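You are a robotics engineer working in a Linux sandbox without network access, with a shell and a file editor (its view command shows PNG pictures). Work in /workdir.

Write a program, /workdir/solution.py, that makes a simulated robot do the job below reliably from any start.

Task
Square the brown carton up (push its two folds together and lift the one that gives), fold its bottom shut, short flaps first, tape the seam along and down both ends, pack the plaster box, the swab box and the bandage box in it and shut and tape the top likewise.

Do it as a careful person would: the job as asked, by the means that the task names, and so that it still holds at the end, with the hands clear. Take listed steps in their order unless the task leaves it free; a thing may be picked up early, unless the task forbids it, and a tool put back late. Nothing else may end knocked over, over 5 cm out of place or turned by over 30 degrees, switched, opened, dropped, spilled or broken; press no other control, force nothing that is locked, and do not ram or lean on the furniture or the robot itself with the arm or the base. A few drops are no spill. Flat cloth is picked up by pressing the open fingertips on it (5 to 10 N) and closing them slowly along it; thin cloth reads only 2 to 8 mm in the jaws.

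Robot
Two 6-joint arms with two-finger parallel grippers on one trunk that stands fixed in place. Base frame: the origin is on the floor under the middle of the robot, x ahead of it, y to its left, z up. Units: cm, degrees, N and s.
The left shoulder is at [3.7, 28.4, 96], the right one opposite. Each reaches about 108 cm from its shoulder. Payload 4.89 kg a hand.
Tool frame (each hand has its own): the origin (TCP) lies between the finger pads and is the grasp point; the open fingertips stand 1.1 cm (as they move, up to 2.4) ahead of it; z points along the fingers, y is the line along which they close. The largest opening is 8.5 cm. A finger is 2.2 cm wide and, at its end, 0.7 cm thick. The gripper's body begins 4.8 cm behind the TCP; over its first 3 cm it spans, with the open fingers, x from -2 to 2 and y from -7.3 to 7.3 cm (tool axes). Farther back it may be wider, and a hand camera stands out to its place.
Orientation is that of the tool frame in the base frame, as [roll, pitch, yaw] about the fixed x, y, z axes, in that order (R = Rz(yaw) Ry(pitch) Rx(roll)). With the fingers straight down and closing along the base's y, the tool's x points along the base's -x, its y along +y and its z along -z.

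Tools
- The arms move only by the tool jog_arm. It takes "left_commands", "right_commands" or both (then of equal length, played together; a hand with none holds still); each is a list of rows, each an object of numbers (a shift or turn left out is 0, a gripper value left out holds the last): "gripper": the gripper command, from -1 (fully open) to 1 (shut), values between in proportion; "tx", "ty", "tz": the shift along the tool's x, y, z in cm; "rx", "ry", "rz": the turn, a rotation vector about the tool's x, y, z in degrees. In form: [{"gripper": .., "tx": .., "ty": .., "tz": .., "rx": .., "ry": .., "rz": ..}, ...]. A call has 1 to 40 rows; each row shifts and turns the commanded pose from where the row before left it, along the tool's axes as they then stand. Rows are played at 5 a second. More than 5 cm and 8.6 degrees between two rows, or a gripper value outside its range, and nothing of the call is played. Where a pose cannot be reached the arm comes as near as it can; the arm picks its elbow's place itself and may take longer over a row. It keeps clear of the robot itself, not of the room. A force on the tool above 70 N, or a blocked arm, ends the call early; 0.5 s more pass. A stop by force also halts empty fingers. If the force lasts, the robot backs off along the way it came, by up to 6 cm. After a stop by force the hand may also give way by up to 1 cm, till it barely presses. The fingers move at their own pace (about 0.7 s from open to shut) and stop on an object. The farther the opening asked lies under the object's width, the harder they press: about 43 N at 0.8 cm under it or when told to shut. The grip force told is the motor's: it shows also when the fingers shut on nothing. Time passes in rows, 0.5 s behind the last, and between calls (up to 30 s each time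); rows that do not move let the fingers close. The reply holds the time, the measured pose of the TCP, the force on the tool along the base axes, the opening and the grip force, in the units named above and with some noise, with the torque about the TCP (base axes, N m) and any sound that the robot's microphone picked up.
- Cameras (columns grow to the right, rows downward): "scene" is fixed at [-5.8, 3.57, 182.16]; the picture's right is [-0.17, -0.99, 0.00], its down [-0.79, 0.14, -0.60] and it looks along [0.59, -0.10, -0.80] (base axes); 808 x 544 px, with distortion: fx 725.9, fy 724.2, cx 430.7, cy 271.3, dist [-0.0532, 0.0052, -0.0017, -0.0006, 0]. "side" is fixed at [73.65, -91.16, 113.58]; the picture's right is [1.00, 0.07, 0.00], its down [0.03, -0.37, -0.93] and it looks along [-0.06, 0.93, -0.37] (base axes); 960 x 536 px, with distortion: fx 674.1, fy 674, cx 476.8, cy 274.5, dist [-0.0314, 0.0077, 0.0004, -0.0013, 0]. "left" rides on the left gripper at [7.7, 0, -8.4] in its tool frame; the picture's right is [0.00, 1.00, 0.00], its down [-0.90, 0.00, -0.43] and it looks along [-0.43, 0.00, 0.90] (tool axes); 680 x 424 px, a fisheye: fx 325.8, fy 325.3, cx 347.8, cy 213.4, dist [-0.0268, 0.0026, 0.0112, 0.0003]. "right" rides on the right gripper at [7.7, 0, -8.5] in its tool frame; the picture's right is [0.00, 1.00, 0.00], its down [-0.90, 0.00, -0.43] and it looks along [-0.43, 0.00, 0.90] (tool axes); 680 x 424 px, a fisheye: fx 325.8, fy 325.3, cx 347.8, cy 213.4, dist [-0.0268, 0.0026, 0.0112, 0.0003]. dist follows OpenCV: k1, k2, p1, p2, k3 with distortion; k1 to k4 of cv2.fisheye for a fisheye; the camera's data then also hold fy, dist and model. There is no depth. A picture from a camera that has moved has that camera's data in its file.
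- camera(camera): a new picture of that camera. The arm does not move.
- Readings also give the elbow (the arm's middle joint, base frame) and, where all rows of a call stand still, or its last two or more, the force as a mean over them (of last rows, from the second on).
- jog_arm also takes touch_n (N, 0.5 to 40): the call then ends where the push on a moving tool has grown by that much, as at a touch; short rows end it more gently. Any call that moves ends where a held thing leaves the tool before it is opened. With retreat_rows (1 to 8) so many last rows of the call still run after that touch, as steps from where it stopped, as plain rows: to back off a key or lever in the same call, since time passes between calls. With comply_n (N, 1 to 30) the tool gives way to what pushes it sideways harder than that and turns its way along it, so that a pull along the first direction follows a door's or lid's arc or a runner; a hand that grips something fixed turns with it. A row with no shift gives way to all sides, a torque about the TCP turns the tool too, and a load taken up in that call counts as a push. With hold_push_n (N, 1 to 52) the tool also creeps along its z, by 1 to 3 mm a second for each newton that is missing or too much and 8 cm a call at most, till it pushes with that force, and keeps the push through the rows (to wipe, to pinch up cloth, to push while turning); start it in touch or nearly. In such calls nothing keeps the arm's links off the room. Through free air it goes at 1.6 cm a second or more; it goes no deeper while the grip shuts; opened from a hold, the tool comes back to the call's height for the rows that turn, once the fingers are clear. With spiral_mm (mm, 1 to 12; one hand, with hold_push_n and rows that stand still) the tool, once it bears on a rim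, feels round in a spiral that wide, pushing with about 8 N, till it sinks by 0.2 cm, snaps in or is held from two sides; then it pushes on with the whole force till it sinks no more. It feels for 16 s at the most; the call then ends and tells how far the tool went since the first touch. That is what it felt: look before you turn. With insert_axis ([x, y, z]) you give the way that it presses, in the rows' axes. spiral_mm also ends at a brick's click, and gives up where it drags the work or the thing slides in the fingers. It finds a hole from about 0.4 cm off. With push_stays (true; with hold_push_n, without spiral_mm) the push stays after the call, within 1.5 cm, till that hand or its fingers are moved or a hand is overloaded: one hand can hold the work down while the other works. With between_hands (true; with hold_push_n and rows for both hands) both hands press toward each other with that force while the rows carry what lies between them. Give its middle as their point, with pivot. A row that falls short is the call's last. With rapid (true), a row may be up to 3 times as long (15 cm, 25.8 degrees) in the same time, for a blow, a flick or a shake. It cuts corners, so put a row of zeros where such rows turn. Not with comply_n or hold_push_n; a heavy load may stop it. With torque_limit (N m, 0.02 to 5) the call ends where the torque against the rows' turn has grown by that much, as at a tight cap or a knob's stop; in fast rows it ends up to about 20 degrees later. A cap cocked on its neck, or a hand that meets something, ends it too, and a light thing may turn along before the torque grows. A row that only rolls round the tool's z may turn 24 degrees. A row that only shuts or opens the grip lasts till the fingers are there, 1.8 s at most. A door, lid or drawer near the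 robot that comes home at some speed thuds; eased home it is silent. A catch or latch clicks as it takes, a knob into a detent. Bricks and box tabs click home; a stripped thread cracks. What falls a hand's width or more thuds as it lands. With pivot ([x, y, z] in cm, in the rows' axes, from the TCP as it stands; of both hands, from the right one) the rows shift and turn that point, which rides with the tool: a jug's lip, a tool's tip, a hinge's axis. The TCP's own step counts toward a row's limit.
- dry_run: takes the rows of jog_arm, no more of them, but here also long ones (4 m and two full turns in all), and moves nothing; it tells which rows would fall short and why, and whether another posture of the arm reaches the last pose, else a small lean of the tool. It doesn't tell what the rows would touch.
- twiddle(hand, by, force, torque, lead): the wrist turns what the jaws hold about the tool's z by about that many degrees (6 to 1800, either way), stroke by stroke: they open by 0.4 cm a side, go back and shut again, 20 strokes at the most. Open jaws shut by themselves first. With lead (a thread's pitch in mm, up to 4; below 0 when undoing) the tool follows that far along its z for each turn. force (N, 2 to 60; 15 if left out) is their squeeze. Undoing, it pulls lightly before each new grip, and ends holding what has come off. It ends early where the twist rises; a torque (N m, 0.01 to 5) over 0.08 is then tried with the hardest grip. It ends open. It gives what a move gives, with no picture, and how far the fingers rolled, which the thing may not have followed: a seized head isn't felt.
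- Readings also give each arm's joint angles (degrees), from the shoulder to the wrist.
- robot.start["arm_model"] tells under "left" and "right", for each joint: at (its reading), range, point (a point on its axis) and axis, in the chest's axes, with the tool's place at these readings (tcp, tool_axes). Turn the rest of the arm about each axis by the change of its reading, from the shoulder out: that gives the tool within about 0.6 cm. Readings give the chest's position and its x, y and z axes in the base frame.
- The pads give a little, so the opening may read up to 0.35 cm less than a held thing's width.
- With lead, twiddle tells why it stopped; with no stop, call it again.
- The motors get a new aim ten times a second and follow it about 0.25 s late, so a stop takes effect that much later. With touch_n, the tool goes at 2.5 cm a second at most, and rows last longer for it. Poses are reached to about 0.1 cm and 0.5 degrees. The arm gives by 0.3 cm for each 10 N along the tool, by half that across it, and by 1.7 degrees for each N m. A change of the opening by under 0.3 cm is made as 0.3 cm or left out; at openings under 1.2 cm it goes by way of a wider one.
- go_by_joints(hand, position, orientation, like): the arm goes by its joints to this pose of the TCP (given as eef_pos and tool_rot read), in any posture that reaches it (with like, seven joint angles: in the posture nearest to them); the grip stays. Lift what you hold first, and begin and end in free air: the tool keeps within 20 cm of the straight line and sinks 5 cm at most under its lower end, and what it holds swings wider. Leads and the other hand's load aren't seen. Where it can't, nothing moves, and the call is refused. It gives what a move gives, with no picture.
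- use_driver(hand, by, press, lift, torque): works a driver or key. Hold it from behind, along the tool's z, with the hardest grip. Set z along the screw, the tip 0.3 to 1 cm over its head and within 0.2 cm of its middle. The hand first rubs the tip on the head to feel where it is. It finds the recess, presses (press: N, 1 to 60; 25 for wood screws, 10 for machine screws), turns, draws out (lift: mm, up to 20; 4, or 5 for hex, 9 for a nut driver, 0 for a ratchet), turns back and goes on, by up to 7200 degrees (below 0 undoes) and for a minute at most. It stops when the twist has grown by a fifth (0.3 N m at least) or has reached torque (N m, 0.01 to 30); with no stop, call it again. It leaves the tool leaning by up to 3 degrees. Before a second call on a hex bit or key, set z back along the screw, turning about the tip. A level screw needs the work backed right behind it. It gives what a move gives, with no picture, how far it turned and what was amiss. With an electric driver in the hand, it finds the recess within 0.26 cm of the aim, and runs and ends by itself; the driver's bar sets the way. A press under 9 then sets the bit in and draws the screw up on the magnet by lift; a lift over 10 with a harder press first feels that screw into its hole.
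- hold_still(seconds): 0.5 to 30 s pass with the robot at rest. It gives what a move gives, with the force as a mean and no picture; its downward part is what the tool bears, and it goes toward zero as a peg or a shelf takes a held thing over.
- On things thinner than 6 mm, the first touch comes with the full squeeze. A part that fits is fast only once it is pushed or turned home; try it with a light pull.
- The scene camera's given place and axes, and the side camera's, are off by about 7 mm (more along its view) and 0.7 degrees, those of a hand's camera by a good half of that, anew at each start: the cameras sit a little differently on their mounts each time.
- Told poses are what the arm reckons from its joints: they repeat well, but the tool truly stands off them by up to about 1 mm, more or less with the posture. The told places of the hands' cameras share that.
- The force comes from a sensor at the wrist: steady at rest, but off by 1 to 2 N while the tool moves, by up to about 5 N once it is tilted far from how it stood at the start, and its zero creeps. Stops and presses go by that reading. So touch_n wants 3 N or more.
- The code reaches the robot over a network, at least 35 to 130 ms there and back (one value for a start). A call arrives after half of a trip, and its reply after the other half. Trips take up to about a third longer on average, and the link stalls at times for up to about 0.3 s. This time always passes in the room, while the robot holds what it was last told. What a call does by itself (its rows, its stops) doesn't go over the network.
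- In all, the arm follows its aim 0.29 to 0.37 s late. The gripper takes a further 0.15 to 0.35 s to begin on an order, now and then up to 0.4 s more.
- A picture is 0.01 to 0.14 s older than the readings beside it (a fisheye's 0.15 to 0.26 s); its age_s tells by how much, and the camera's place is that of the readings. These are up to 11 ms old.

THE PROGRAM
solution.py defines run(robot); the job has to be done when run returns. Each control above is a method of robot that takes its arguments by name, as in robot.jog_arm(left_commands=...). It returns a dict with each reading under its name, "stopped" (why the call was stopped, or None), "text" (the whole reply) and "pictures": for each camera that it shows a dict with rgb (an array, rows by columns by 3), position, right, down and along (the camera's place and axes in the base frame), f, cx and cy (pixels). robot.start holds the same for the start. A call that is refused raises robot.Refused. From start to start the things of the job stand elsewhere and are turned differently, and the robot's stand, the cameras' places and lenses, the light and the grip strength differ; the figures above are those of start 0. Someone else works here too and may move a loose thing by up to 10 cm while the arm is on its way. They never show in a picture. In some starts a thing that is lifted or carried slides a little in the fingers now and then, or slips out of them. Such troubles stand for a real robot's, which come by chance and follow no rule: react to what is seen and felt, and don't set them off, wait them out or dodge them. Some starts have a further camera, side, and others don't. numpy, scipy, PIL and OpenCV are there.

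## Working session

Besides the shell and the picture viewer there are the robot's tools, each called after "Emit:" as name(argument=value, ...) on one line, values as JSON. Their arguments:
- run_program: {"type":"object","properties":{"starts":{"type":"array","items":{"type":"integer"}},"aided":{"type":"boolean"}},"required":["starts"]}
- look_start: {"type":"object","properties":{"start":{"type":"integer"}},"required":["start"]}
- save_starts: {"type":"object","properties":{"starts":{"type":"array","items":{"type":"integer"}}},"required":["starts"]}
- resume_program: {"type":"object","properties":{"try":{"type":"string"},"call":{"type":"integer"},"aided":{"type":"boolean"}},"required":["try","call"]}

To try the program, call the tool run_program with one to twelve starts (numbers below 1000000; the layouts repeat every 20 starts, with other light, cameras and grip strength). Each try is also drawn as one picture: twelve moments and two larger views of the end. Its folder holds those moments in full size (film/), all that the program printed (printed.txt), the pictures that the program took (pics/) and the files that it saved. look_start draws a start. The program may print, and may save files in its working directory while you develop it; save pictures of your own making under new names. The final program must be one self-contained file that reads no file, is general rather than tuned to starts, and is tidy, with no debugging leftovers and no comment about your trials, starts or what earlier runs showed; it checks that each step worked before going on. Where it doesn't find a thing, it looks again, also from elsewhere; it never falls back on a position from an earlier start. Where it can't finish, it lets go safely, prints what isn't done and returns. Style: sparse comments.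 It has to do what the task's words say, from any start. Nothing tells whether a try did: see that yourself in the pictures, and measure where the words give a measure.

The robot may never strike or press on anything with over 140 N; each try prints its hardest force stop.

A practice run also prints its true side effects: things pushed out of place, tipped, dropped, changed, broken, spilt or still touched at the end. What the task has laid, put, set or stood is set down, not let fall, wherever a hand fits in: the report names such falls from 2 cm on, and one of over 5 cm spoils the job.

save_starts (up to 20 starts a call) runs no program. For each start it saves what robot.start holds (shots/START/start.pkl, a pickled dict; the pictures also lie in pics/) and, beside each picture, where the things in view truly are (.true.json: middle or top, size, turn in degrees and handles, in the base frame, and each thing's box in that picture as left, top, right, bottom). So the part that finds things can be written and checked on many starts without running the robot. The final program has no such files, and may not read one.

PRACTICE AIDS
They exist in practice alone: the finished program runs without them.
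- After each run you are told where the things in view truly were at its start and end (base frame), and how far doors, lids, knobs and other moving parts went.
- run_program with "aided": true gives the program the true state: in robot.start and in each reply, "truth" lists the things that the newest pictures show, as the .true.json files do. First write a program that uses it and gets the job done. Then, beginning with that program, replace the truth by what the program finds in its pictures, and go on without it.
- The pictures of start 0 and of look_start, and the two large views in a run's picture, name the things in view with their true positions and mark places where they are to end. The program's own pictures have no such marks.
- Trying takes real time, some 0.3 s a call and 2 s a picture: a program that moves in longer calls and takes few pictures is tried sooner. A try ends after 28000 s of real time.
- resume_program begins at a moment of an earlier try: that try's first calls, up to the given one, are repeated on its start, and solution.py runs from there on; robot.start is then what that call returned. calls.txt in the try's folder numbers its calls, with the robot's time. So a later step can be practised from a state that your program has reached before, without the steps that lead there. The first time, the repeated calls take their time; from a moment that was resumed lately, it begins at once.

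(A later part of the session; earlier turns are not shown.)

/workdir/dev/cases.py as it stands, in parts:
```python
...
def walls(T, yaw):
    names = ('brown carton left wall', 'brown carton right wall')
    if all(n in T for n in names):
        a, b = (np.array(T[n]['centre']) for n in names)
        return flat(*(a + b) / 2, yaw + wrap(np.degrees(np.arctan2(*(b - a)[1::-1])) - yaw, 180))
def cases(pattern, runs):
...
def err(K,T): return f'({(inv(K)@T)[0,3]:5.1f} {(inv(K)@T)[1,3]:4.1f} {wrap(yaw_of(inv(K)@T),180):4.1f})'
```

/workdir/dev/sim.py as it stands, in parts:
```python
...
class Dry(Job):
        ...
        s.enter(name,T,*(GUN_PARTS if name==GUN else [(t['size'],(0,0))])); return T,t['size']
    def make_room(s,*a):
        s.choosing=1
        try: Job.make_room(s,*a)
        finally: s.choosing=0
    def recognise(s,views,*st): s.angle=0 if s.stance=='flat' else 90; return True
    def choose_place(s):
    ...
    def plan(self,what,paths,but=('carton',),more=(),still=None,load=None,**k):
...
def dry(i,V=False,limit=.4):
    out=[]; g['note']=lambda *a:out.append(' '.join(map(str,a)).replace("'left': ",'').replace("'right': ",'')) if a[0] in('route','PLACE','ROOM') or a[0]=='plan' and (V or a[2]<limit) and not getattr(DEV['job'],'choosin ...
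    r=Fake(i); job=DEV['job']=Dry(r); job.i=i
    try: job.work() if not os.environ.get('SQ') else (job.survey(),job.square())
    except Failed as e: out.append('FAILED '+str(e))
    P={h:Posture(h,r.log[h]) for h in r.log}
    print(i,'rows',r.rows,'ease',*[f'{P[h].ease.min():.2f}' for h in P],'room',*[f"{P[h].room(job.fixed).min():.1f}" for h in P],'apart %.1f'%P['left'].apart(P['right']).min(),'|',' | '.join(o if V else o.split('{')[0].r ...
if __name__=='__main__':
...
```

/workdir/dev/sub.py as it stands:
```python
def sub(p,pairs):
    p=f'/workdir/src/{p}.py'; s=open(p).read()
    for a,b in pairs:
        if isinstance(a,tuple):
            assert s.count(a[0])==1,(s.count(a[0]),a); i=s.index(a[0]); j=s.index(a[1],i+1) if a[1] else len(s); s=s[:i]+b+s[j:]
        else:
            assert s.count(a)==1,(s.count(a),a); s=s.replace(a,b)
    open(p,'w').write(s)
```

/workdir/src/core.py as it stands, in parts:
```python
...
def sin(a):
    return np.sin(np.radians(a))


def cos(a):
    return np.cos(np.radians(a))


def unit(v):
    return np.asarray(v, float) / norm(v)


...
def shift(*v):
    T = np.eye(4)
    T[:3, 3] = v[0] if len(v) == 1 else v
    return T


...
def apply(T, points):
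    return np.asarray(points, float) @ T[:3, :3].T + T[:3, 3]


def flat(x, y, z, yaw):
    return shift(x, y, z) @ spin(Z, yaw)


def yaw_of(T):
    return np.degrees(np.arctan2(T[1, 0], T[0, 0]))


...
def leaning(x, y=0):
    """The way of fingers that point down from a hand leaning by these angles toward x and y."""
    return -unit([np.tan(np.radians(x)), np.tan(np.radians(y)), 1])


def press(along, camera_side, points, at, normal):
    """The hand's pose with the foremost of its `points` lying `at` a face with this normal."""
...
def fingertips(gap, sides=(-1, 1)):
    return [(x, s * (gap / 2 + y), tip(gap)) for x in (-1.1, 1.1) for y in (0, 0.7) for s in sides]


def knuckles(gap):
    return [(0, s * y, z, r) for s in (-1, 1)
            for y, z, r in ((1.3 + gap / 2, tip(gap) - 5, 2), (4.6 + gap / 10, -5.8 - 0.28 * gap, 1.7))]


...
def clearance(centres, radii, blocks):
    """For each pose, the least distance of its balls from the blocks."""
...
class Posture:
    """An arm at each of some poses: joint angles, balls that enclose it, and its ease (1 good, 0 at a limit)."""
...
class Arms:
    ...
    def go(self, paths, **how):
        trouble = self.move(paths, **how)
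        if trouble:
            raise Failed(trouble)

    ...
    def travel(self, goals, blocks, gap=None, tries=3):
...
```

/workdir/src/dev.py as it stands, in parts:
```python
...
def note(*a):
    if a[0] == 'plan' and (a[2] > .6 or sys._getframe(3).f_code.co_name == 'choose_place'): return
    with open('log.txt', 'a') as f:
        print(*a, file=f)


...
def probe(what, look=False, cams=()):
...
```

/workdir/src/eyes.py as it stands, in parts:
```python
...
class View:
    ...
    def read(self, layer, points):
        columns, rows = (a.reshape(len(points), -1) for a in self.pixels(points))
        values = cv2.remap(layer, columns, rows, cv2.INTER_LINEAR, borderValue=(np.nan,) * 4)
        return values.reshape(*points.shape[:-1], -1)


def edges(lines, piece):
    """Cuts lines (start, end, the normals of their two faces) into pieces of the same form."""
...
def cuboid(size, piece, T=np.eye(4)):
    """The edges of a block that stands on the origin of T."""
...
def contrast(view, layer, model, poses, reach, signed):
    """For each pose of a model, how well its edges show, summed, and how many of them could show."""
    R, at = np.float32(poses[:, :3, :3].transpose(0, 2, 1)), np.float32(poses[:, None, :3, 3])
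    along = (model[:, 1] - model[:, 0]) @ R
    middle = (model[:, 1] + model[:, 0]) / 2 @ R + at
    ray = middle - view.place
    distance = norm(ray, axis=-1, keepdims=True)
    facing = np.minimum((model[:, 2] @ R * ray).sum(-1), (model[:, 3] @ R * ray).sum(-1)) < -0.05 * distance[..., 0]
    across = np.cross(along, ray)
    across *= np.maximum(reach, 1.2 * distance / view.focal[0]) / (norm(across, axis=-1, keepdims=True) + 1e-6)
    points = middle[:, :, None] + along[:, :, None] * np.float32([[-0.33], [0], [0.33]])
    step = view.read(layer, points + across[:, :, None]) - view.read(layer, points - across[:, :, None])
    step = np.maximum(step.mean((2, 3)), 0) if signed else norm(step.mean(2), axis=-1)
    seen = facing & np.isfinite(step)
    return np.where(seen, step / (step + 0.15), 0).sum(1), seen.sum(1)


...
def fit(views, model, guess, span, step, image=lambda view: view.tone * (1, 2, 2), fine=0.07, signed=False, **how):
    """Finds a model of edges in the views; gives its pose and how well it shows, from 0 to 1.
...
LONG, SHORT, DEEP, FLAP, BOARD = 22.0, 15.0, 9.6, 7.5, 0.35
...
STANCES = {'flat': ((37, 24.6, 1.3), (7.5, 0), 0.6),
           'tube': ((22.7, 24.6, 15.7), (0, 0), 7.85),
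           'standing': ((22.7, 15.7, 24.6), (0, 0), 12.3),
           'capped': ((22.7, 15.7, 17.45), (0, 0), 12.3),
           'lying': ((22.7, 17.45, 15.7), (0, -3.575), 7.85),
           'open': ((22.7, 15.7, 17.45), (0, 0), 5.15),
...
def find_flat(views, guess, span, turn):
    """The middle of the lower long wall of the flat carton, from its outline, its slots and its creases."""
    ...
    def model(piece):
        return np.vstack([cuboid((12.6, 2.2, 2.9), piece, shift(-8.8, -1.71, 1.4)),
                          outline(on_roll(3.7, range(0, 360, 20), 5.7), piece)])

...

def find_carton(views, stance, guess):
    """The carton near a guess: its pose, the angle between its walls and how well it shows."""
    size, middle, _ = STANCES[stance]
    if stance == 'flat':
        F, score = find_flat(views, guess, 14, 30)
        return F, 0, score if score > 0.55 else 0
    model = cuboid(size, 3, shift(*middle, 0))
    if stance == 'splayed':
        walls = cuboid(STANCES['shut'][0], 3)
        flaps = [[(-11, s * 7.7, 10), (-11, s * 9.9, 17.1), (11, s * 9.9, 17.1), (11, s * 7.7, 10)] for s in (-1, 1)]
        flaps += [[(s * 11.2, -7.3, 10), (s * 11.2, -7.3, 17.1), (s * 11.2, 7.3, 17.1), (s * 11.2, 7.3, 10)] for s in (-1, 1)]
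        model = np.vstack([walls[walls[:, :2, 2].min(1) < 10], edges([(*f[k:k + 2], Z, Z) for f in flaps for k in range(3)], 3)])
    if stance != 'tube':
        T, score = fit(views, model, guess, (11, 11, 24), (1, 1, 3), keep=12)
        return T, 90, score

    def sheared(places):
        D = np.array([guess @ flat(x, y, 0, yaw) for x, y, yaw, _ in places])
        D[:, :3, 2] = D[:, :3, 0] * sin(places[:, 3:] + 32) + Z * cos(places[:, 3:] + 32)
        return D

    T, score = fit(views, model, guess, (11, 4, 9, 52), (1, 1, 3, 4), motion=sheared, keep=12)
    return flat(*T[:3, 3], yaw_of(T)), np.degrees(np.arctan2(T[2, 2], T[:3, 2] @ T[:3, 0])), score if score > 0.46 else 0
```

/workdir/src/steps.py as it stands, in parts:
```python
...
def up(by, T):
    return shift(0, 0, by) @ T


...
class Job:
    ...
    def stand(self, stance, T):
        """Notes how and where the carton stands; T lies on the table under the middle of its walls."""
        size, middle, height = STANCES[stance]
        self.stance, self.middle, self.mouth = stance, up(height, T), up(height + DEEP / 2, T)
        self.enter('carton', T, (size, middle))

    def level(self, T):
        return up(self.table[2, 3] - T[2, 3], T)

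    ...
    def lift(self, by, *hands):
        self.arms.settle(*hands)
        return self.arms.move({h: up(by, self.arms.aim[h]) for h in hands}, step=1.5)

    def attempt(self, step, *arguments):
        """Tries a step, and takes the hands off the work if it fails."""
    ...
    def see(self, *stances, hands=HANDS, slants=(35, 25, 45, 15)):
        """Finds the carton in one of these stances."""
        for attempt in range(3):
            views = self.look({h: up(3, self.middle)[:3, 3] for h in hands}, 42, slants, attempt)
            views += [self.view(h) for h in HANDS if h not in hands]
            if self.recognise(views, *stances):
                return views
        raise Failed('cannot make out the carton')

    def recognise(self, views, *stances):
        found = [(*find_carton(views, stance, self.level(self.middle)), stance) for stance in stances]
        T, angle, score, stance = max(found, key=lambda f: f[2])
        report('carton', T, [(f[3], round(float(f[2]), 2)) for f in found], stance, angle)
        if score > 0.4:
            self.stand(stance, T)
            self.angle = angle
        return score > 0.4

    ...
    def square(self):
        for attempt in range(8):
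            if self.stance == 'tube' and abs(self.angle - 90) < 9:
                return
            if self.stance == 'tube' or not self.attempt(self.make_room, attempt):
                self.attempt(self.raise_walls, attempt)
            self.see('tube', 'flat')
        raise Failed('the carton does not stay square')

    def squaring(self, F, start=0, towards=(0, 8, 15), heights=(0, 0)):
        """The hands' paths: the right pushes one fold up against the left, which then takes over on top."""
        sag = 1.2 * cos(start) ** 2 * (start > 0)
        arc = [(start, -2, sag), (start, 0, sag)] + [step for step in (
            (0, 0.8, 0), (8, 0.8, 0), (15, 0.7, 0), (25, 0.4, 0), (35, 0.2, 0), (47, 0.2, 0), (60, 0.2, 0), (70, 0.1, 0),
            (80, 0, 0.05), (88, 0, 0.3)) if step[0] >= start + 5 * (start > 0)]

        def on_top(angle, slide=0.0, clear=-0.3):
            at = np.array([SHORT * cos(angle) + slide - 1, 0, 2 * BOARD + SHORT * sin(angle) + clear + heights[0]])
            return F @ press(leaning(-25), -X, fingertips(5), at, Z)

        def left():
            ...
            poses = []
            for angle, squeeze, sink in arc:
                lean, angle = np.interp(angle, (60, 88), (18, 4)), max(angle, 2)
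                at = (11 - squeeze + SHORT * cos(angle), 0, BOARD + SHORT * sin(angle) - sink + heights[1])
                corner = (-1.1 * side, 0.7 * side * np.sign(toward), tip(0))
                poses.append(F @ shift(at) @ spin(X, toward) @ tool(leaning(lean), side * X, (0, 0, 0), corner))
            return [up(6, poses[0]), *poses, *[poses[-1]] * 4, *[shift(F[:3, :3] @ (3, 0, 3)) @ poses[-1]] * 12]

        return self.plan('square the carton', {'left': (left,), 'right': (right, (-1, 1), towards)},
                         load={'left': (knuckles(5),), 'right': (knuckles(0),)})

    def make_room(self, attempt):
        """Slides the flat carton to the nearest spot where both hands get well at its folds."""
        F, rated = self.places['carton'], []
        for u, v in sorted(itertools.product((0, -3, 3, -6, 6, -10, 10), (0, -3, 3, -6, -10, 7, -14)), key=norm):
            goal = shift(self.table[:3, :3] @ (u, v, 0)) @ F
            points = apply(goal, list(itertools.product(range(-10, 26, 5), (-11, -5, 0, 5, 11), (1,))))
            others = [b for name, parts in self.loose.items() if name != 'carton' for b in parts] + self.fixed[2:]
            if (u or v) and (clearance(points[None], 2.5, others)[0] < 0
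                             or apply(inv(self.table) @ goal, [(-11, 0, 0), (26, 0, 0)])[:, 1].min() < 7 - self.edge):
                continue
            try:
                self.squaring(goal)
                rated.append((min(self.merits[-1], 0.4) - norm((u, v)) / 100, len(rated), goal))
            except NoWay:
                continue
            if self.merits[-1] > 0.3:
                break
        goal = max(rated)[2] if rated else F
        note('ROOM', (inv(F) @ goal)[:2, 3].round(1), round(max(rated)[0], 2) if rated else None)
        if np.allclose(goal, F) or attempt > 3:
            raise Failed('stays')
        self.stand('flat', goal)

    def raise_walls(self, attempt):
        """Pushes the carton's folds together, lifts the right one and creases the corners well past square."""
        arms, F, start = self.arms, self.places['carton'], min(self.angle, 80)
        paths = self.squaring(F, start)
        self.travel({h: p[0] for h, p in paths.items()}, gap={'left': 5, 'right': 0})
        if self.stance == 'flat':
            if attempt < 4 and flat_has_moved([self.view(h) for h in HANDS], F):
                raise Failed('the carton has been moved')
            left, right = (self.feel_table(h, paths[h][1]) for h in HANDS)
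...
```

```bash
cd /workdir; sed -i 's/        s.choosing=1$/        s.choosing=1\n        if os.environ.get("STAY"): s.choosing=0; raise Failed("x")/' dev/sim.py; STAY=1 SQ=1 WHY=square python3 dev/sim.py 2 3 4 7 8 9 11 12 14 15 17 18 19 | grep -v "carton left" | awk '!s[$0]++' | cut -c1-150 | sed 's/square the carton//g' | cut -d'|' -f1
```

```text
    right merit 0.91 (-1, 15) ease 3.54@0/29 q=[ -6  55  60 109  67  35] room 2.7 tape gun@1
    right merit 0.79 (-1, 0) ease 1.90@0/29 q=[-3 61 44 92 78 40] room 2.4 tape gun@1
2 rows 195 ease 2.81 -0.36 room 5.7 7.5 apart 1.9 
    right merit 0.72 (-1, 0) ease 0.72@3/29 q=[-38  11 156 158  74  60] room 3.3 table@1
3 rows 207 ease 2.47 0.72 room 3.6 5.6 apart 1.9 
    right merit 0.27 (-1, 15) ease 3.82@9/29 q=[-12  38  81 113  67  36] room 0.8 tape gun@2
4 rows 195 ease 3.75 -0.34 room 5.7 6.9 apart 2.5 
    right merit -0.61 (-1, 15) ease 2.81@0/29 q=[ -8  58  54 105  68  32] room -1.8 tape gun@1
7 rows 242 ease 3.20 -1.21 room 13.6 15.0 apart 17.8 
    right merit -0.38 (-1, 8) ease -0.22@0/29 q=[-7 83  0 72 74 30] room -1.1 tape gun@1
8 rows 242 ease 3.58 -2.23 room 11.4 14.3 apart 16.9 
    right merit -1.50 (-1, 15) ease -1.50@0/29 q=[-7 84  0 74 69 24] room 3.0 table@1
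9 rows 242 ease 4.22 -0.74 room 18.1 15.0 apart 20.8 
    right merit 0.35 (-1, 15) ease 2.53@0/29 q=[ -8  59  51 104  68  33] room 1.0 tape gun@1
11 rows 207 ease 3.36 0.02 room 5.7 6.9 apart 2.5 
    right merit -0.01 (-1, 15) ease -0.01@0/29 q=[-6 80  9 81 68 30] room 1.8 tape gun@1
12 rows 195 ease 3.61 -0.36 room 5.7 6.9 apart 2.5 
    right merit -0.71 (-1, 15) ease 0.64@0/29 q=[-10  71  27  87  69  22] room -2.1 tape gun@1
14 rows 242 ease 3.93 -1.67 room 9.2 14.8 apart 14.5 
    right merit -0.21 (-1, 15) ease 0.76@0/29 q=[-14  70  29  94  67  36] room -0.6 tape gun@1
15 rows 242 ease 4.48 -1.59 room 11.3 14.6 apart 18.7 
    right merit 0.11 (-1, 15) ease 0.11@0/29 q=[ 3 77 14 83 68 28] room 1.4 tape gun@1
17 rows 207 ease 2.45 0.11 room 5.7 6.9 apart 2.5 
    right merit 0.02 (-1, 15) ease 0.02@0/29 q=[-8 79 11 84 67 34] room 2.7 tape gun@1
18 rows 207 ease 4.14 0.02 room 5.7 6.9 apart 2.5 
    right merit -0.44 (-1, 15) ease -0.28@0/29 q=[-12  84   0  74  69  23] room -1.3 tape gun@1
19 rows 242 ease 3.69 -0.34 room 18.0 15.3 apart 17.3 
```

```bash
cd /workdir; cat > /tmp/e.py <<'EOF'
exec(open('/workdir/dev/sub.py').read())
sub('steps',[("""            if self.stance == 'tube' or not self.attempt(self.make_room, attempt):
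                self.attempt(self.raise_walls, attempt)
""","""            goal = self.roomier() if self.stance == 'flat' and attempt < 5 else None
            self.attempt(*((self.raise_walls, attempt) if goal is None else (self.slide, goal)))
"""),
(("    def make_room(self","    def raise_walls"),'''    def roomier(self):
        """The nearest spot where both hands get well at the flat carton's folds, unless it lies at one."""
        F, best = self.places['carton'], (-1, None)
        others = [b for name, parts in self.loose.items() if name != 'carton' for b in parts] + self.fixed[2:]
        for u, v in sorted(itertools.product((0, -3, 3, -6, 6, -10, 10), (0, -3, 3, -6, -10, 7, -14)), key=norm):
            goal = shift(self.table[:3, :3] @ (u, v, 0)) @ F
            points = apply(goal, list(itertools.product(range(-10, 26, 5), (-11, -5, 0, 5, 11), (1,))))
            front = apply(inv(self.table) @ goal, [(-11, 0, 0), (26, 0, 0)])[:, 1].min() + self.edge
            if (u or v) and (clearance(points[None], 2.5, others)[0] < 0 or front < 7):
                continue
            self.squaring(goal, least=-np.inf)
            merit = self.merits[-1] + 0.2 * (u == v == 0)
            if merit > best[0] + 0.05:
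                best = merit, goal if u or v else None
            if merit > 0.45:
                break
        note('ROOM', None if best[1] is None else (inv(F) @ best[1])[:2, 3].round(1), round(best[0], 2))
        return best[1]

    def slide(self, goal):
        """Draws the flat carton along under the left's fingertips."""
        def path(side, toward, u):
            grasp = press(leaning(0, -toward), side * Y, fingertips(8.5), np.array([u, 0, 1.3]), Z)
            return [up(6, F @ grasp), F @ grasp, goal @ grasp]

        arms, F = self.arms, self.places['carton']
        over, start, end = self.plan('slide the carton', {'left': (path, (-1, 1), (0, 15, -15, 30), (9, 5))})['left']
        self.travel({'left': over}, gap=8.5)
        arms.go({'left': start}, step=1)
        arms.go({'left': [start] * 5 + [end]}, step=0.8, rest=2, hold_push_n=9, insert_axis=(-start[2, :3]).tolist())
        probe('slid')
        self.lift(6, 'left')
        self.stand('flat', goal)

'''),
("def squaring(self, F, start=0, towards=(0, 8, 15), heights=(0, 0)):","def squaring(self, F, start=0, towards=(0, 8, 15), heights=(0, 0), least=-0.2):"),
("load={'left': (knuckles(5),), 'right': (knuckles(0),)})","load={'left': (knuckles(5),), 'right': (knuckles(0),)}, least=least)"),
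("arc = [(start, -2, sag)","arc = [(start, -1.5 - 0.5 * (start > 0), sag)"),
])
s=open('/workdir/dev/sim.py').read()
i=s.index("    def make_room"); j=s.index("    def recognise")
s=s[:i]+"""    def roomier(s):
        s.choosing=1; r=None if os.environ.get('STAY') else Job.roomier(s); s.choosing=0; return r
"""+s[j:]
s=s.replace("P={h:Posture(h,r.log[h]) for h in r.log}","P={h:Posture(h,r.log[h]) for h in r.log}\n    if os.environ.get('E'): [print(h,P[h].ease.argmin(),P[h].q[P[h].ease.argmin()].round()) for h in P]")
open('/workdir/dev/sim.py','w').write(s)
s=open('/workdir/src/dev.py').read()
s=s.replace("sys._getframe(3).f_code.co_name == 'choose_place'","sys._getframe(3).f_code.co_name in ('choose_place', 'roomier')")
open('/workdir/src/dev.py','w').write(s)
EOF
python3 /tmp/e.py; SQ=1 V=1 python3 dev/sim.py | sed -E 's/plan look [^|]*\| //g; s/\| plan look [^|]*$//; s/plan square the carton//g; s/room [^|]*//' | cut -c1-160;  E=1 SQ=1 python3 dev/sim.py 0 13
```

```text
0 rows 175 ease 3.65 1.02 | ROOM None 0.83 |  0.63 {(), (1, 15)} |  0.63 {(), (1, 15)} 
1 rows 187 ease 1.54 1.29 | ROOM None 0.71 |  0.51 {(), (1, 0)} |  0.51 {(), (1, 0)} 
2 rows 224 ease 2.49 1.11 | ROOM [ 3. -3.] 0.5 | plan slide the carton 1.0 {(-1, 0, 5), None} | ROOM None 0.7 |  0.5 {(), (1, 8)} |  0.5 {(), (1, 8)} 
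3 rows 239 ease 2.47 0.58 | ROOM [ 6.4 -2.1] 0.58 | plan slide the carton 1.0 {(-1, 0, 5), None} | ROOM None 0.78 |  0.58 {(), (1, 0)} |  0.58 {(), (1, 0)} 
4 rows 187 ease 3.75 1.16 | ROOM None 0.47 |  0.27 {(), (-1, 15)} |  0.27 {(), (-1, 15)} 
5 rows 187 ease 3.25 1.20 | ROOM None 0.83 |  0.63 {(), (1, 15)} |  0.63 {(), (1, 15)} 
6 rows 187 ease 3.08 1.47 | ROOM None 1.2 |  1.0 {(), (1, 8)} |  1.0 {(), (1, 8)} 
7 rows 222 ease 2.30 1.02 | ROOM [-3.  0.] 0.55 | plan slide the carton 1.0 {(-1, 0, 5), None} | ROOM None 0.75 |  0.55 {(), (1, 15)} |  0.55 {(), (1, 15)} 
8 rows 226 ease 0.32 1.21 | ROOM [-6.   0.6] 0.78 | plan slide the carton 0.32 {(-1, 0, 5), None} | ROOM None 0.98 |  0.78 {(), (1, 15)} |  0.78 {(), (1, 15)} 
9 rows 186 ease 4.22 1.17 | ROOM [-6.4 -1.9] 0.74 | plan slide the carton -0.51 {(-1, -15, 5), None} | ROOM [-6.4 -1.9] 0.74 | plan slide the carton -0.51 {(-1,
10 rows 175 ease 2.30 1.16 | ROOM None 0.83 |  0.63 {(), (1, 0)} |  0.63 {(), (1, 0)} 
11 rows 175 ease 3.36 1.62 | ROOM None 0.7 |  0.5 {(), (1, 15)} |  0.5 {(), (1, 15)} 
12 rows 222 ease 0.68 0.85 | ROOM [-0.3 -3. ] 0.76 | plan slide the carton 0.68 {(-1, 15, 5), None} | ROOM None 0.96 |  0.76 {(), (1, 15)} |  0.76 {(), (1, 15)}
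13 rows 175 ease 2.80 1.00 | ROOM None 0.83 |  0.63 {(), (1, 0)} |  0.63 {(), (1, 0)} 
14 rows 226 ease 0.04 0.83 | ROOM [-5.9  0.9] 0.49 | plan slide the carton 0.04 {(-1, -15, 5), None} | ROOM None 0.69 |  0.49 {(), (1, 0)} |  0.49 {(), (1, 0)} 
15 rows 299 ease 2.68 0.27 | ROOM [-3.  -0.4] 0.6 | plan slide the carton -1.15 {(-1, 30, 5), None} | ROOM [-3.  -0.4] 0.6 | plan slide the carton -1.15 {(-1, 3
16 rows 175 ease 2.92 0.68 | ROOM None 0.83 |  0.63 {(), (1, 0)} |  0.63 {(), (1, 0)} 
17 rows 199 ease 2.45 0.24 | ROOM None 0.44 |  0.24 {(), (-1, 15)} |  0.24 {(), (-1, 15)} 
18 rows 222 ease 0.26 0.84 | ROOM [-0. -3.] 0.84 | plan slide the carton 0.26 {(-1, 30, 5), None} | ROOM None 1.04 |  0.84 {(), (1, 15)} |  0.84 {(), (1, 15)} 
19 rows 186 ease 3.69 1.53 | ROOM [-6.   0.7] 0.47 | plan slide the carton -1.33 {(-1, -15, 5), None} | ROOM [-6.   0.7] 0.47 | plan slide the carton -1.33 {(-1
left 0 [-11.   3. 106. 110.  90.  15.]
right 24 [ -5.  49.  33.  64.  72. -94.]
0 rows 175 ease 3.65 1.02 room 5.7 6.9 apart 7.0 | ROOM None 0.83
left 25 [-20.   2. 122. 155.  74.  69.]
right 24 [ -1.  51.  33.  56.  68. -52.]
13 rows 175 ease 2.80 1.00 room 5.7 7.3 apart 6.6 | ROOM None 0.83
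```

```bash
cd /workdir; cat > /tmp/e.py <<'EOF'
exec(open('/workdir/dev/sub.py').read())
sub('steps',[(("    def slide(self","    def raise_walls"),'''    def slide(self, goal):
        """Draws the flat carton along under the right's fingertips."""
        def path(side, lean, toward):
            grasp = press(leaning(lean, -toward), side * X, fingertips(5), np.array([7.5, 0, 1.4]), Z)
            return [up(6, F @ grasp), F @ grasp, goal @ grasp]

        arms, F = self.arms, self.places['carton']
        over, start, end = self.plan('slide the carton', {'right': (path, (-1, 1), (10, 20, 35), (0, 15, 30))})['right']
        self.travel({'right': over}, gap=5)
        arms.go({'right': start}, step=1)
        arms.go({'right': [start] * 5 + [end]}, step=0.8, rest=2, hold_push_n=9, insert_axis=(-start[2, :3]).tolist())
        probe('slid')
        self.lift(6, 'right')
        self.stand('flat', goal)

''')])
sub('eyes',[("""    along = (model[:, 1] - model[:, 0]) @ R
""","""    along = (model[:, 1] - model[:, 0]) @ R
""")])
EOF
python3 /tmp/e.py; SQ=1 V=1 python3 dev/sim.py 2 3 7 8 9 12 14 15 18 19| sed -E 's/plan look [^|]*\| //g; s/\| plan look [^|]*$//; s/plan square the carton//g; s/room [^|]*//' | cut -c1-160; cat dev/cases.py dev/vis.py
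```

```text
2 rows 224 ease 2.81 1.11 | ROOM [ 3. -3.] 0.5 | plan slide the carton 1.0 {(-1, 10, 0), None} | ROOM None 0.7 |  0.5 {(), (1, 8)} |  0.5 {(), (1, 8)} 
3 rows 263 ease 2.47 0.58 | ROOM [ 6.4 -2.1] 0.58 | plan slide the carton 0.98 {(-1, 10, 0), None} | ROOM None 0.78 |  0.58 {(), (1, 0)} |  0.58 {(), (1, 0)} 
7 rows 234 ease 2.83 1.02 | ROOM [-3.  0.] 0.55 | plan slide the carton 1.0 {(-1, 10, 0), None} | ROOM None 0.75 |  0.55 {(), (1, 15)} |  0.55 {(), (1, 15)} 
8 rows 250 ease 3.21 1.21 | ROOM [-6.   0.6] 0.78 | plan slide the carton 1.0 {(-1, 10, 0), None} | ROOM None 0.98 |  0.78 {(), (1, 15)} |  0.78 {(), (1, 15)} 
9 rows 263 ease 3.51 0.74 | ROOM [-6.4 -1.9] 0.74 | plan slide the carton 1.0 {(-1, 10, 0), None} | ROOM None 0.94 |  0.74 {(), (1, 15)} |  0.74 {(), (1, 15)} 
12 rows 234 ease 3.61 0.85 | ROOM [-0.3 -3. ] 0.76 | plan slide the carton 1.0 {(-1, 10, 0), None} | ROOM None 0.96 |  0.76 {(), (1, 15)} |  0.76 {(), (1, 15)} 
14 rows 238 ease 3.36 0.83 | ROOM [-5.9  0.9] 0.49 | plan slide the carton 1.0 {(-1, 10, 0), None} | ROOM None 0.69 |  0.49 {(), (1, 0)} |  0.49 {(), (1, 0)} 
15 rows 258 ease 3.67 1.38 | ROOM [-3.  -0.4] 0.6 | plan slide the carton 1.0 {(-1, 10, 0), None} | ROOM None 0.8 |  0.6 {(), (1, 15)} |  0.6 {(), (1, 15)} 
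18 rows 246 ease 4.07 0.84 | ROOM [-0. -3.] 0.84 | plan slide the carton 1.0 {(-1, 10, 0), None} | ROOM None 1.04 |  0.84 {(), (1, 15)} |  0.84 {(), (1, 15)} 
19 rows 262 ease 3.69 1.12 | ROOM [-6.   0.7] 0.47 | plan slide the carton 1.0 {(-1, 10, 0), None} | ROOM None 0.67 |  0.47 {(), (1, 15)} |  0.47 {(), (1, 15)} 
import re,glob
def walls(T, yaw):
    names = ('brown carton left wall', 'brown carton right wall')
    if all(n in T for n in names):
        a, b = (np.array(T[n]['centre']) for n in names)
        return flat(*(a + b) / 2, yaw + wrap(np.degrees(np.arctan2(*(b - a)[1::-1])) - yaw, 180))
def cases(pattern, runs):
    for d in sorted(glob.glob(f'/workdir/runs/{runs}_start*')):
        try: lines=open(d+'/log.txt').read().splitlines()
        except FileNotFoundError: continue
        for l in lines:
            m=re.match(r'SEE #(\d+) carton.*\] (\w+) -?\d+ ?(.*)',l)
            if m and re.fullmatch(pattern,m.group(2)):
                k=int(m.group(1)); vs=[rec(f'{d}/view_{i:03d}.pkl') for i in (k-1,k)]
                job=vs[0].d['job']; g=job['places']['carton']; tr={**vs[0].truth,**vs[1].truth}
                yield d.split('/')[-1].replace('_start','/')+f'#{k}',m.group(2),vs,g,walls(tr,yaw_of(g)),tr
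def err(K,T): return f'({(inv(K)@T)[0,3]:5.1f} {(inv(K)@T)[1,3]:4.1f} {wrap(yaw_of(inv(K)@T),180):4.1f})'
import sys,pickle,time; sys.path.insert(0,'/workdir/dev')
from fake import LAY
exec(''.join(open(f'/workdir/src/{n}.py').read() for n in ('core','eyes')))
np.set_printoptions(precision=2,suppress=True,linewidth=200)
def start(i): return pickle.load(open(f'/workdir/shots/{i}/start.pkl','rb'))
def tpose(s,h):
    T=shift(s[h+'_eef_pos']); T[:3,:3]=Rotation.from_euler('xyz',s[h+'_tool_rot'],degrees=True).as_matrix(); return T
def draw(im,view,model,T,col=(0,255,0),k=1):
    for a,b,n1,n2 in model:
        P=apply(T,[a,b]); r=P.mean(0)-view.place
        if min((T[:3,:3]@n1)@r,(T[:3,:3]@n2)@r)<0:
            u,v=view.pixels(P); cv2.polylines(im,[np.int32((np.c_[u,v]*k+(k-1)/2)*8)],False,col,1,cv2.LINE_AA,3)
import json,glob
def pic(path):
    d=json.load(open(path.replace('.png','.json'))); d['rgb']=cv2.imread(path)[:,:,::-1].copy(); return d
def show(ims,cols,f='a'):
    H=max(i.shape[0] for i in ims); W=max(i.shape[1] for i in ims); ims=[np.pad(i,((0,H-i.shape[0]),(0,W-i.shape[1]),(0,0))) for i in ims]
    while len(ims)%cols: ims.append(ims[0]*0)
    cv2.imwrite(f'/workdir/v/{f}.png',np.vstack([np.hstack(ims[k:k+cols]) for k in range(0,len(ims),cols)]))
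def rec(f):
    d=pickle.load(open(f,'rb'))
    if d['picture']['rgb'].ndim<3: d['picture']['rgb']=cv2.imdecode(d['picture']['rgb'],1)
    v=View(d['picture']); v.place=d['place']; v.hidden=np.unpackbits(d['hidden'])[:v.hidden.size].reshape(v.hidden.shape)>0
    v.bgr=d['picture']['rgb'][:,:,::-1].copy(); v.d=d; t=d['truth'] or []; v.truth={x['name']:x for x in (t.get('things',t) if isinstance(t,dict) else t)}; return v
def recs(run): return [rec(f) for f in sorted(glob.glob(f'/workdir/runs/{run}/view_*.pkl'))]
def shade(v):
    im=v.bgr.copy(); cs,_=cv2.findContours(np.uint8(v.hidden),cv2.RETR_LIST,cv2.CHAIN_APPROX_NONE); cv2.drawContours(im,cs,-1,(255,0,255),1); return im
def ortho(v,F,z,img,u0=-16,u1=31,v0=-16,v1=16,k=9,grid=0):
    U,Vv=np.meshgrid(np.arange(u0,u1,1/k),np.arange(v1,v0,-1/k))
    c,r=v.pixels(apply(F,np.dstack([U,Vv,U*0+z]))); im=cv2.remap(img,c,r,cv2.INTER_CUBIC)
    if grid:
        for u in range(int(np.ceil(u0/grid))*grid,int(u1)+1,grid):
            for w in range(int(np.ceil(v0/grid))*grid,int(v1)+1,grid): cv2.circle(im,(int((u-u0)*k),int((v1-w)*k)),2 if u==0 or w==0 else 1,(0,255,0),-1)
    return im
```

```bash
cd /workdir; cat > /tmp/t.py <<'EOF'
exec(open('/workdir/dev/vis.py').read()); exec(open('/workdir/dev/cases.py').read())
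def tube(a, piece=3):
    d, n = np.array([cos(a), 0, sin(a)]), np.array([-sin(a), 0, cos(a)])
    corners = [BOARD * Z + s * LONG / 2 * X + t * SHORT * d for s, t in ((-1, 0), (1, 0), (1, 1), (-1, 1))]
    normals, lines = [-Z, -n, Z, n], []
    for k in range(4):
        p, q = (corners[i % 4] + BOARD * normals[k] for i in (k, k + 1))
        lines += [(p + s * 12.3 * Y, q + s * 12.3 * Y, normals[k], s * Y) for s in (-1, 1)]
        c = corners[k] + BOARD * unit(normals[k] + normals[k - 1])
        lines.append((c - 12.3 * Y, c + 12.3 * Y, normals[k], normals[k - 1]))
    return edges(lines, piece)
def find_tube(views, guess):
    found = [(*fit(views, tube(a), guess, (11, 4, 9), (1, 1, 3), fine=0.5, keep=4), a) for a in range(12, 112, 5)]
    found = sorted(found, key=lambda f: -f[1])[:3]
    found = [(*fit(views, tube(a + b), T, (0.5, 0.5, 1.5), (0.25, 0.25, 0.75), fine=0.13, keep=1), a + b) for T, _, a in found for b in (-2, -1, 0, 1, 2)]
    T, score, a = max(found, key=lambda f: f[1])
    return T, a, score
for name,st,vs,g,K,tr in cases('tube|flat','04[23]'):
    ang=[t['now'] for n,t in tr.items() if n=='brown carton right wall']
    c=tr.get('brown carton'); 
    if st=='flat' and (not ang or abs(ang[0])<3) and not name.startswith('043/29'): continue
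    K=flat(*c['centre'][:2],72,c['yaw'])
    w=[np.array(tr[n]['centre']) for n in ('brown carton left wall','brown carton right wall') if n in tr]
    t=time.time(); T,a,s=find_carton(vs,'tube',g); t1=time.time(); T2,a2,s2=find_tube(vs,g); t2=time.time()
    def mid(T,a): return T@shift(7.5*cos(a),0,0)
    K=walls(tr,yaw_of(g))
    if K is None: continue
    print(name,st,ang,'old',err(K,mid(T,a)),round(a),round(s,2),'new',err(K,mid(T2,a2)),a2,round(s2,2),f'{t1-t:.1f} {t2-t1:.1f}s')
EOF
python3 /tmp/t.py
```

```text
042/0#11 tube [88.2] old (  0.1  0.2 -0.1) 88 0.57 new (  0.1  0.2 -0.4) 87 0.6 5.5 4.3s
042/13#11 tube [88.3] old (  0.2 -0.4  0.8) 89 0.54 new (  0.2 -0.4  0.6) 89 0.57 5.4 4.1s
042/15#11 tube [87.9] old (  0.2 -0.0 -1.2) 90 0.55 new (  0.2 -0.1 -0.8) 89 0.55 5.4 4.0s
042/22#11 tube [88.4] old ( -0.0  0.3  1.2) 89 0.52 new ( -0.1  0.3  1.4) 89 0.54 5.5 4.1s
042/5#11 tube [32.5] old (  0.3 -0.0 -0.0) 34 0.51 new (  0.2 -0.1  0.2) 33 0.58 5.3 4.1s
042/5#13 tube [18.5] old ( 11.5 -0.8  7.1) 67 0 new (  0.2 -0.0 -0.0) 19 0.57 5.5 4.4s
042/5#15 tube [16.2] old (  9.3 -0.3 -0.5) 80 0 new (  6.4 -0.1 -0.2) 103 0.44 5.4 4.3s
042/5#17 tube [16.1] old (  9.3 -0.2 -0.5) 80 0 new (  9.6 -0.1 -0.2) 81 0.45 5.5 4.2s
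042/5#19 tube [16.1] old (  8.0  0.0  0.2) 74 0 new (  6.0 -0.1  0.2) 104 0.43 5.5 4.3s
042/9#11 tube [88.5] old (  0.2  0.2  0.2) 89 0.54 new (  0.4  0.2 -0.0) 88 0.56 5.4 4.2s
043/21#11 tube [88.5] old ( -0.1 -0.0 -0.7) 90 0.58 new ( -0.2  0.0  0.4) 90 0.58 5.6 4.4s
043/23#12 tube [87.6] old (  1.2  6.6 -6.6) 89 0 new (-11.6 20.5 -5.1) 96 0.37 5.4 4.2s
043/23#14 tube [86.3] old (  5.1  5.9 -7.0) 57 0 new (  0.9  5.9 -7.4) 89 0.33 5.5 4.1s
043/23#16 tube [85.1] old (  5.0 13.3 -13.5) 76 0 new (  6.6 11.0 -32.2) 78 0.38 5.5 4.3s
043/24#11 tube [73.8] old (  0.2 -0.3  0.3) 76 0.57 new (  0.3 -0.2 -0.3) 76 0.58 5.7 4.2s
043/24#13 tube [90.5] old (  0.3 -0.2 -0.9) 92 0.54 new (  0.3 -0.3 -0.9) 92 0.54 5.7 4.5s
043/25#11 tube [88.4] old ( -0.0 -0.0 -0.3) 88 0.58 new ( -0.0 -0.0 -0.7) 88 0.6 5.8 4.7sTraceback (most recent call last):
  File "/tmp/t.py", line 22, in <module>
    K=flat(*c['centre'][:2],72,c['yaw'])
            ~^^^^^^^^^^
TypeError: 'NoneType' object is not subscriptable
```

```bash
cd /workdir; cat > /tmp/e.py <<'EOF'
exec(open('/workdir/dev/sub.py').read())
sub('eyes',[(("def find_carton(",None),'''def tube(angle):
    """The edges of the carton that lies on a long wall, with this angle between its walls."""
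    along, out = np.array([cos(angle), 0, sin(angle)]), np.array([-sin(angle), 0, cos(angle)])
    corners = [BOARD * Z + s * LONG / 2 * X + t * SHORT * along for s, t in ((-1, 0), (1, 0), (1, 1), (-1, 1))]
    normals, end, lines = [-Z, -out, Z, out], (DEEP / 2 + FLAP) * Y, []
    for k in range(4):
        a, b = (corners[i % 4] + BOARD * normals[k] for i in (k, k + 1))
        corner = corners[k] + BOARD * unit(normals[k] + normals[k - 1])
        lines += [(a + s * end, b + s * end, normals[k], s * Y) for s in (-1, 1)]
        lines.append((corner - end, corner + end, normals[k], normals[k - 1]))
    return edges(lines, 3)


def find_tube(views, guess, wide):
    grid = ((15, 15, 28), (1.5, 1.5, 4)) if wide else ((10, 4, 9), (1, 1, 3))
    found = [(*fit(views, tube(a), guess, *grid, fine=0.5, keep=4 + 8 * wide), a) for a in range(12, 112, 5)]
    found = [(*fit(views, tube(a + b), T, (0.5, 0.5, 1.5), (0.25, 0.25, 0.75), fine=0.13, keep=1), a + b)
             for T, _, a in sorted(found, key=lambda f: -f[1])[:3] for b in range(-2, 3)]
    T, score, angle = max(found, key=lambda f: f[1])
    return T, angle, score if score > 0.48 else 0


def find_carton(views, stance, guess, wide=False):
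    """The carton near a guess: its pose, the angle between its walls and how well it shows."""
    size, middle, _ = STANCES[stance]
    if stance == 'flat':
        F, score = find_flat(views, guess, 14, 30)
        return F, 0, score if score > 0.55 else 0
    if stance == 'tube':
        return find_tube(views, guess, wide)
    model = cuboid(size, 3, shift(*middle, 0))
    if stance == 'splayed':
        walls = cuboid(STANCES['shut'][0], 3)
        flaps = [[(-11, s * 7.7, 10), (-11, s * 9.9, 17.1), (11, s * 9.9, 17.1), (11, s * 7.7, 10)] for s in (-1, 1)]
        flaps += [[(s * 11.2, -7.3, 10), (s * 11.2, -7.3, 17.1), (s * 11.2, 7.3, 17.1), (s * 11.2, 7.3, 10)] for s in (-1, 1)]
        model = np.vstack([walls[walls[:, :2, 2].min(1) < 10], edges([(*f[k:k + 2], Z, Z) for f in flaps for k in range(3)], 3)])
    T, score = fit(views, model, guess, (18, 18, 45) if wide else (11, 11, 24), (1, 1, 3), keep=12)
    return T, 90, score
''')])
sub('steps',[("if self.recognise(views, *stances):\n                return views","if self.recognise(views, *stances, wide=attempt > 0):\n                return views"),
("def recognise(self, views, *stances):\n        found = [(*find_carton(views, stance, self.level(self.middle)), stance) for stance in stances]",
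 "def recognise(self, views, *stances, wide=False):\n        found = [(*find_carton(views, stance, self.level(self.middle), wide), stance) for stance in stances]")])
EOF
python3 /tmp/e.py; sed -i 's/def recognise(s,views,\*st)/def recognise(s,views,*st,**k)/' dev/sim.py; cat > /tmp/t.py <<'EOF'
exec(open('/workdir/dev/vis.py').read()); exec(open('/workdir/dev/cases.py').read())
for name,st,vs,g,K,tr in cases('tube|flat','04[23]'):
    ang=[t['now'] for n,t in tr.items() if n=='brown carton right wall']
    if K is None or not ang or name[:6] not in ('042/5#','043/23','043/27','043/28','043/29'): continue
    def mid(T,a): return T@shift(7.5*cos(a),0,0)
    t=time.time(); T,a,s=find_carton(vs,'tube',g); t1=time.time(); T2,a2,s2=(T,a,s) if s else find_carton(vs,'tube',g,True); t2=time.time()
    print(name,st,ang,'guess',err(K,mid(g,ang[0])),'narrow',err(K,mid(T,a)),round(a),round(s,2),*(['wide',err(K,mid(T2,a2)),a2,round(s2,2),f'{t2-t1:.0f}s'] if not s else []),flush=True)
EOF
python3 /tmp/t.py
```

```text
042/5#7 flat [2.0] guess ( -3.5 -0.7  6.0) narrow ( -5.6 -0.6 -1.1) 77 0 wide ( -0.4 -0.5 -0.7) 34 0 16s
042/5#11 tube [32.5] guess (  7.1  0.3  0.2) narrow (  0.2 -0.1  0.2) 33 0.58
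042/5#13 tube [18.5] guess ( 12.8 -0.1 -0.8) narrow (  9.1 -0.1 -0.4) 83 0 wide ( -0.0 -0.0  0.1) 18 0.57 16s
042/5#15 tube [16.2] guess ( 15.0 -0.2 -0.5) narrow (  6.4 -0.1 -0.2) 103 0 wide ( -0.1 -0.1  0.3) 16 0.57 16s
042/5#17 tube [16.1] guess ( 15.2 -0.3 -0.5) narrow (  9.6 -0.1 -0.2) 81 0 wide (  0.0 -0.1  0.1) 16 0.57 17s
042/5#19 tube [16.1] guess ( 15.2 -0.2 -0.5) narrow (  6.0 -0.1  0.2) 104 0 wide (  0.5 -0.0  0.2) 15 0.59 17s
043/23#7 flat [2.0] guess (  3.2  0.3  9.1) narrow ( -3.8 -1.0  9.5) 62 0 wide (-15.0 -3.3  9.1) 43 0 19s
043/23#12 tube [87.6] guess ( -4.2 12.8 -16.7) narrow (-11.6 20.5 -5.1) 96 0 wide (  0.5 -4.7 -0.8) 87 0 19s
043/23#14 tube [86.3] guess ( -3.5 12.0 -21.6) narrow (  0.9  5.9 -7.4) 89 0 wide ( 12.0  1.8 -2.9) 84 0 19s
043/23#16 tube [85.1] guess ( -3.2 12.1 -21.4) narrow (  6.6 11.0 -32.2) 78 0 wide (  0.4 -4.6  0.6) 91 0 20s
043/27#7 flat [2.0] guess (  0.0  0.3  1.4) narrow ( -4.9  0.4  0.3) 73 0 wide ( -4.9  0.4  0.2) 73 0 20s
043/27#11 tube [37.0] guess (  6.3  0.1 -1.3) narrow (  0.5 -0.1  0.9) 38 0.55
043/27#13 tube [34.3] guess ( -0.2 -0.4 -0.0) narrow (  0.4 -0.2  0.7) 36 0.56
043/27#15 tube [33.8] guess ( -0.1  0.1 -0.0) narrow (  0.4 -0.1  1.1) 35 0.57
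043/27#17 tube [33.8] guess ( -0.1  0.1 -0.0) narrow (  0.3 -0.2  0.4) 35 0.54
043/27#19 tube [33.6] guess ( -0.2 -0.3 -0.4) narrow (  0.6  0.1 -0.0) 33 0.56
043/27#21 tube [33.4] guess ( -0.3  0.2  0.4) narrow (  0.6  0.2 -0.0) 33 0.56
043/27#23 tube [33.3] guess ( -0.1  0.1 -0.4) narrow (  0.4  0.1  0.4) 34 0.55
043/27#25 tube [33.3] guess ( -0.1  0.1 -0.4) narrow (  0.3 -0.2  0.4) 34 0.54
043/27#27 tube [33.2] guess ( -0.2 -0.3 -0.4) narrow (  0.6  0.1  0.0) 33 0.55
043/27#29 tube [33.2] guess ( -0.2 -0.3 -0.4) narrow (  0.3 -0.3 -0.4) 35 0.53
043/28#7 flat [2.0] guess ( -5.0  3.4 -5.0) narrow ( -0.8  0.3 -0.5) 32 0 wide (-31.4 -6.5  1.2) 102 0 19s
043/28#11 flat [2.0] guess ( -0.1 -0.3 -0.1) narrow ( -0.3  0.2  0.3) 25 0 wide ( 10.9  0.1 -0.5) 68 0 18s
043/28#15 flat [2.0] guess ( -0.1 -0.4  0.3) narrow ( -0.3  0.1  0.3) 26 0 wide ( 10.9  0.3 -0.5) 68 0 18s
043/28#19 flat [2.0] guess ( -0.0 -0.4  0.1) narrow (-16.3  0.3 -4.0) 102 0 wide ( 10.9  0.3 -0.3) 68 0 19s
043/28#21 flat [2.0] guess (  0.0 -0.4  0.3) narrow (-16.4  0.4 -3.8) 101 0 wide ( 14.4 -0.5 -0.3) 31 0 18s
043/28#23 flat [2.0] guess (  0.0 -0.3  0.3) narrow (-16.4  0.3 -3.4) 101 0 wide ( 14.6 -0.3 -0.4) 29 0 20s
043/28#25 flat [2.0] guess ( -0.1 -0.3  0.2) narrow (-16.6  0.3 -3.2) 102 0 wide ( 10.9  0.7 -0.5) 68 0 19s
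043/28#28 flat [2.0] guess (  0.0 -0.4 -0.2) narrow ( -0.2  0.1 -0.2) 25 0 wide ( 14.3  0.1  0.1) 33 0 18s
043/29#7 flat [2.0] guess (  0.1  0.4 -9.5) narrow ( -4.6  1.4 -14.0) 63 0 wide (-18.0  1.8 -10.3) 23 0 18s
043/29#11 flat [2.0] guess ( -0.1 -0.2  0.6) narrow (  3.0 -1.6 -9.1) 69 0 wide (-17.6  1.4 -10.5) 30 0 18s
043/29#15 flat [2.0] guess ( -0.1  0.1  0.4) narrow (  2.5 -1.3 -8.2) 65 0 wide ( 11.2 -1.5 -0.2) 75 0 18s
043/29#19 flat [2.0] guess ( -0.2  0.0  0.3) narrow (  2.3 -1.3 -8.4) 67 0 wide (-18.7  1.4 -8.5) 31 0 18s
043/29#21 flat [2.0] guess ( -0.1  0.0  0.1) narrow (  2.4 -1.3 -10.0) 70 0 wide ( 11.1 -1.7  0.2) 76 0 18s
043/29#23 tube [88.3] guess ( -0.4  0.2  0.6) narrow (  0.3  0.1  0.2) 88 0.6
```

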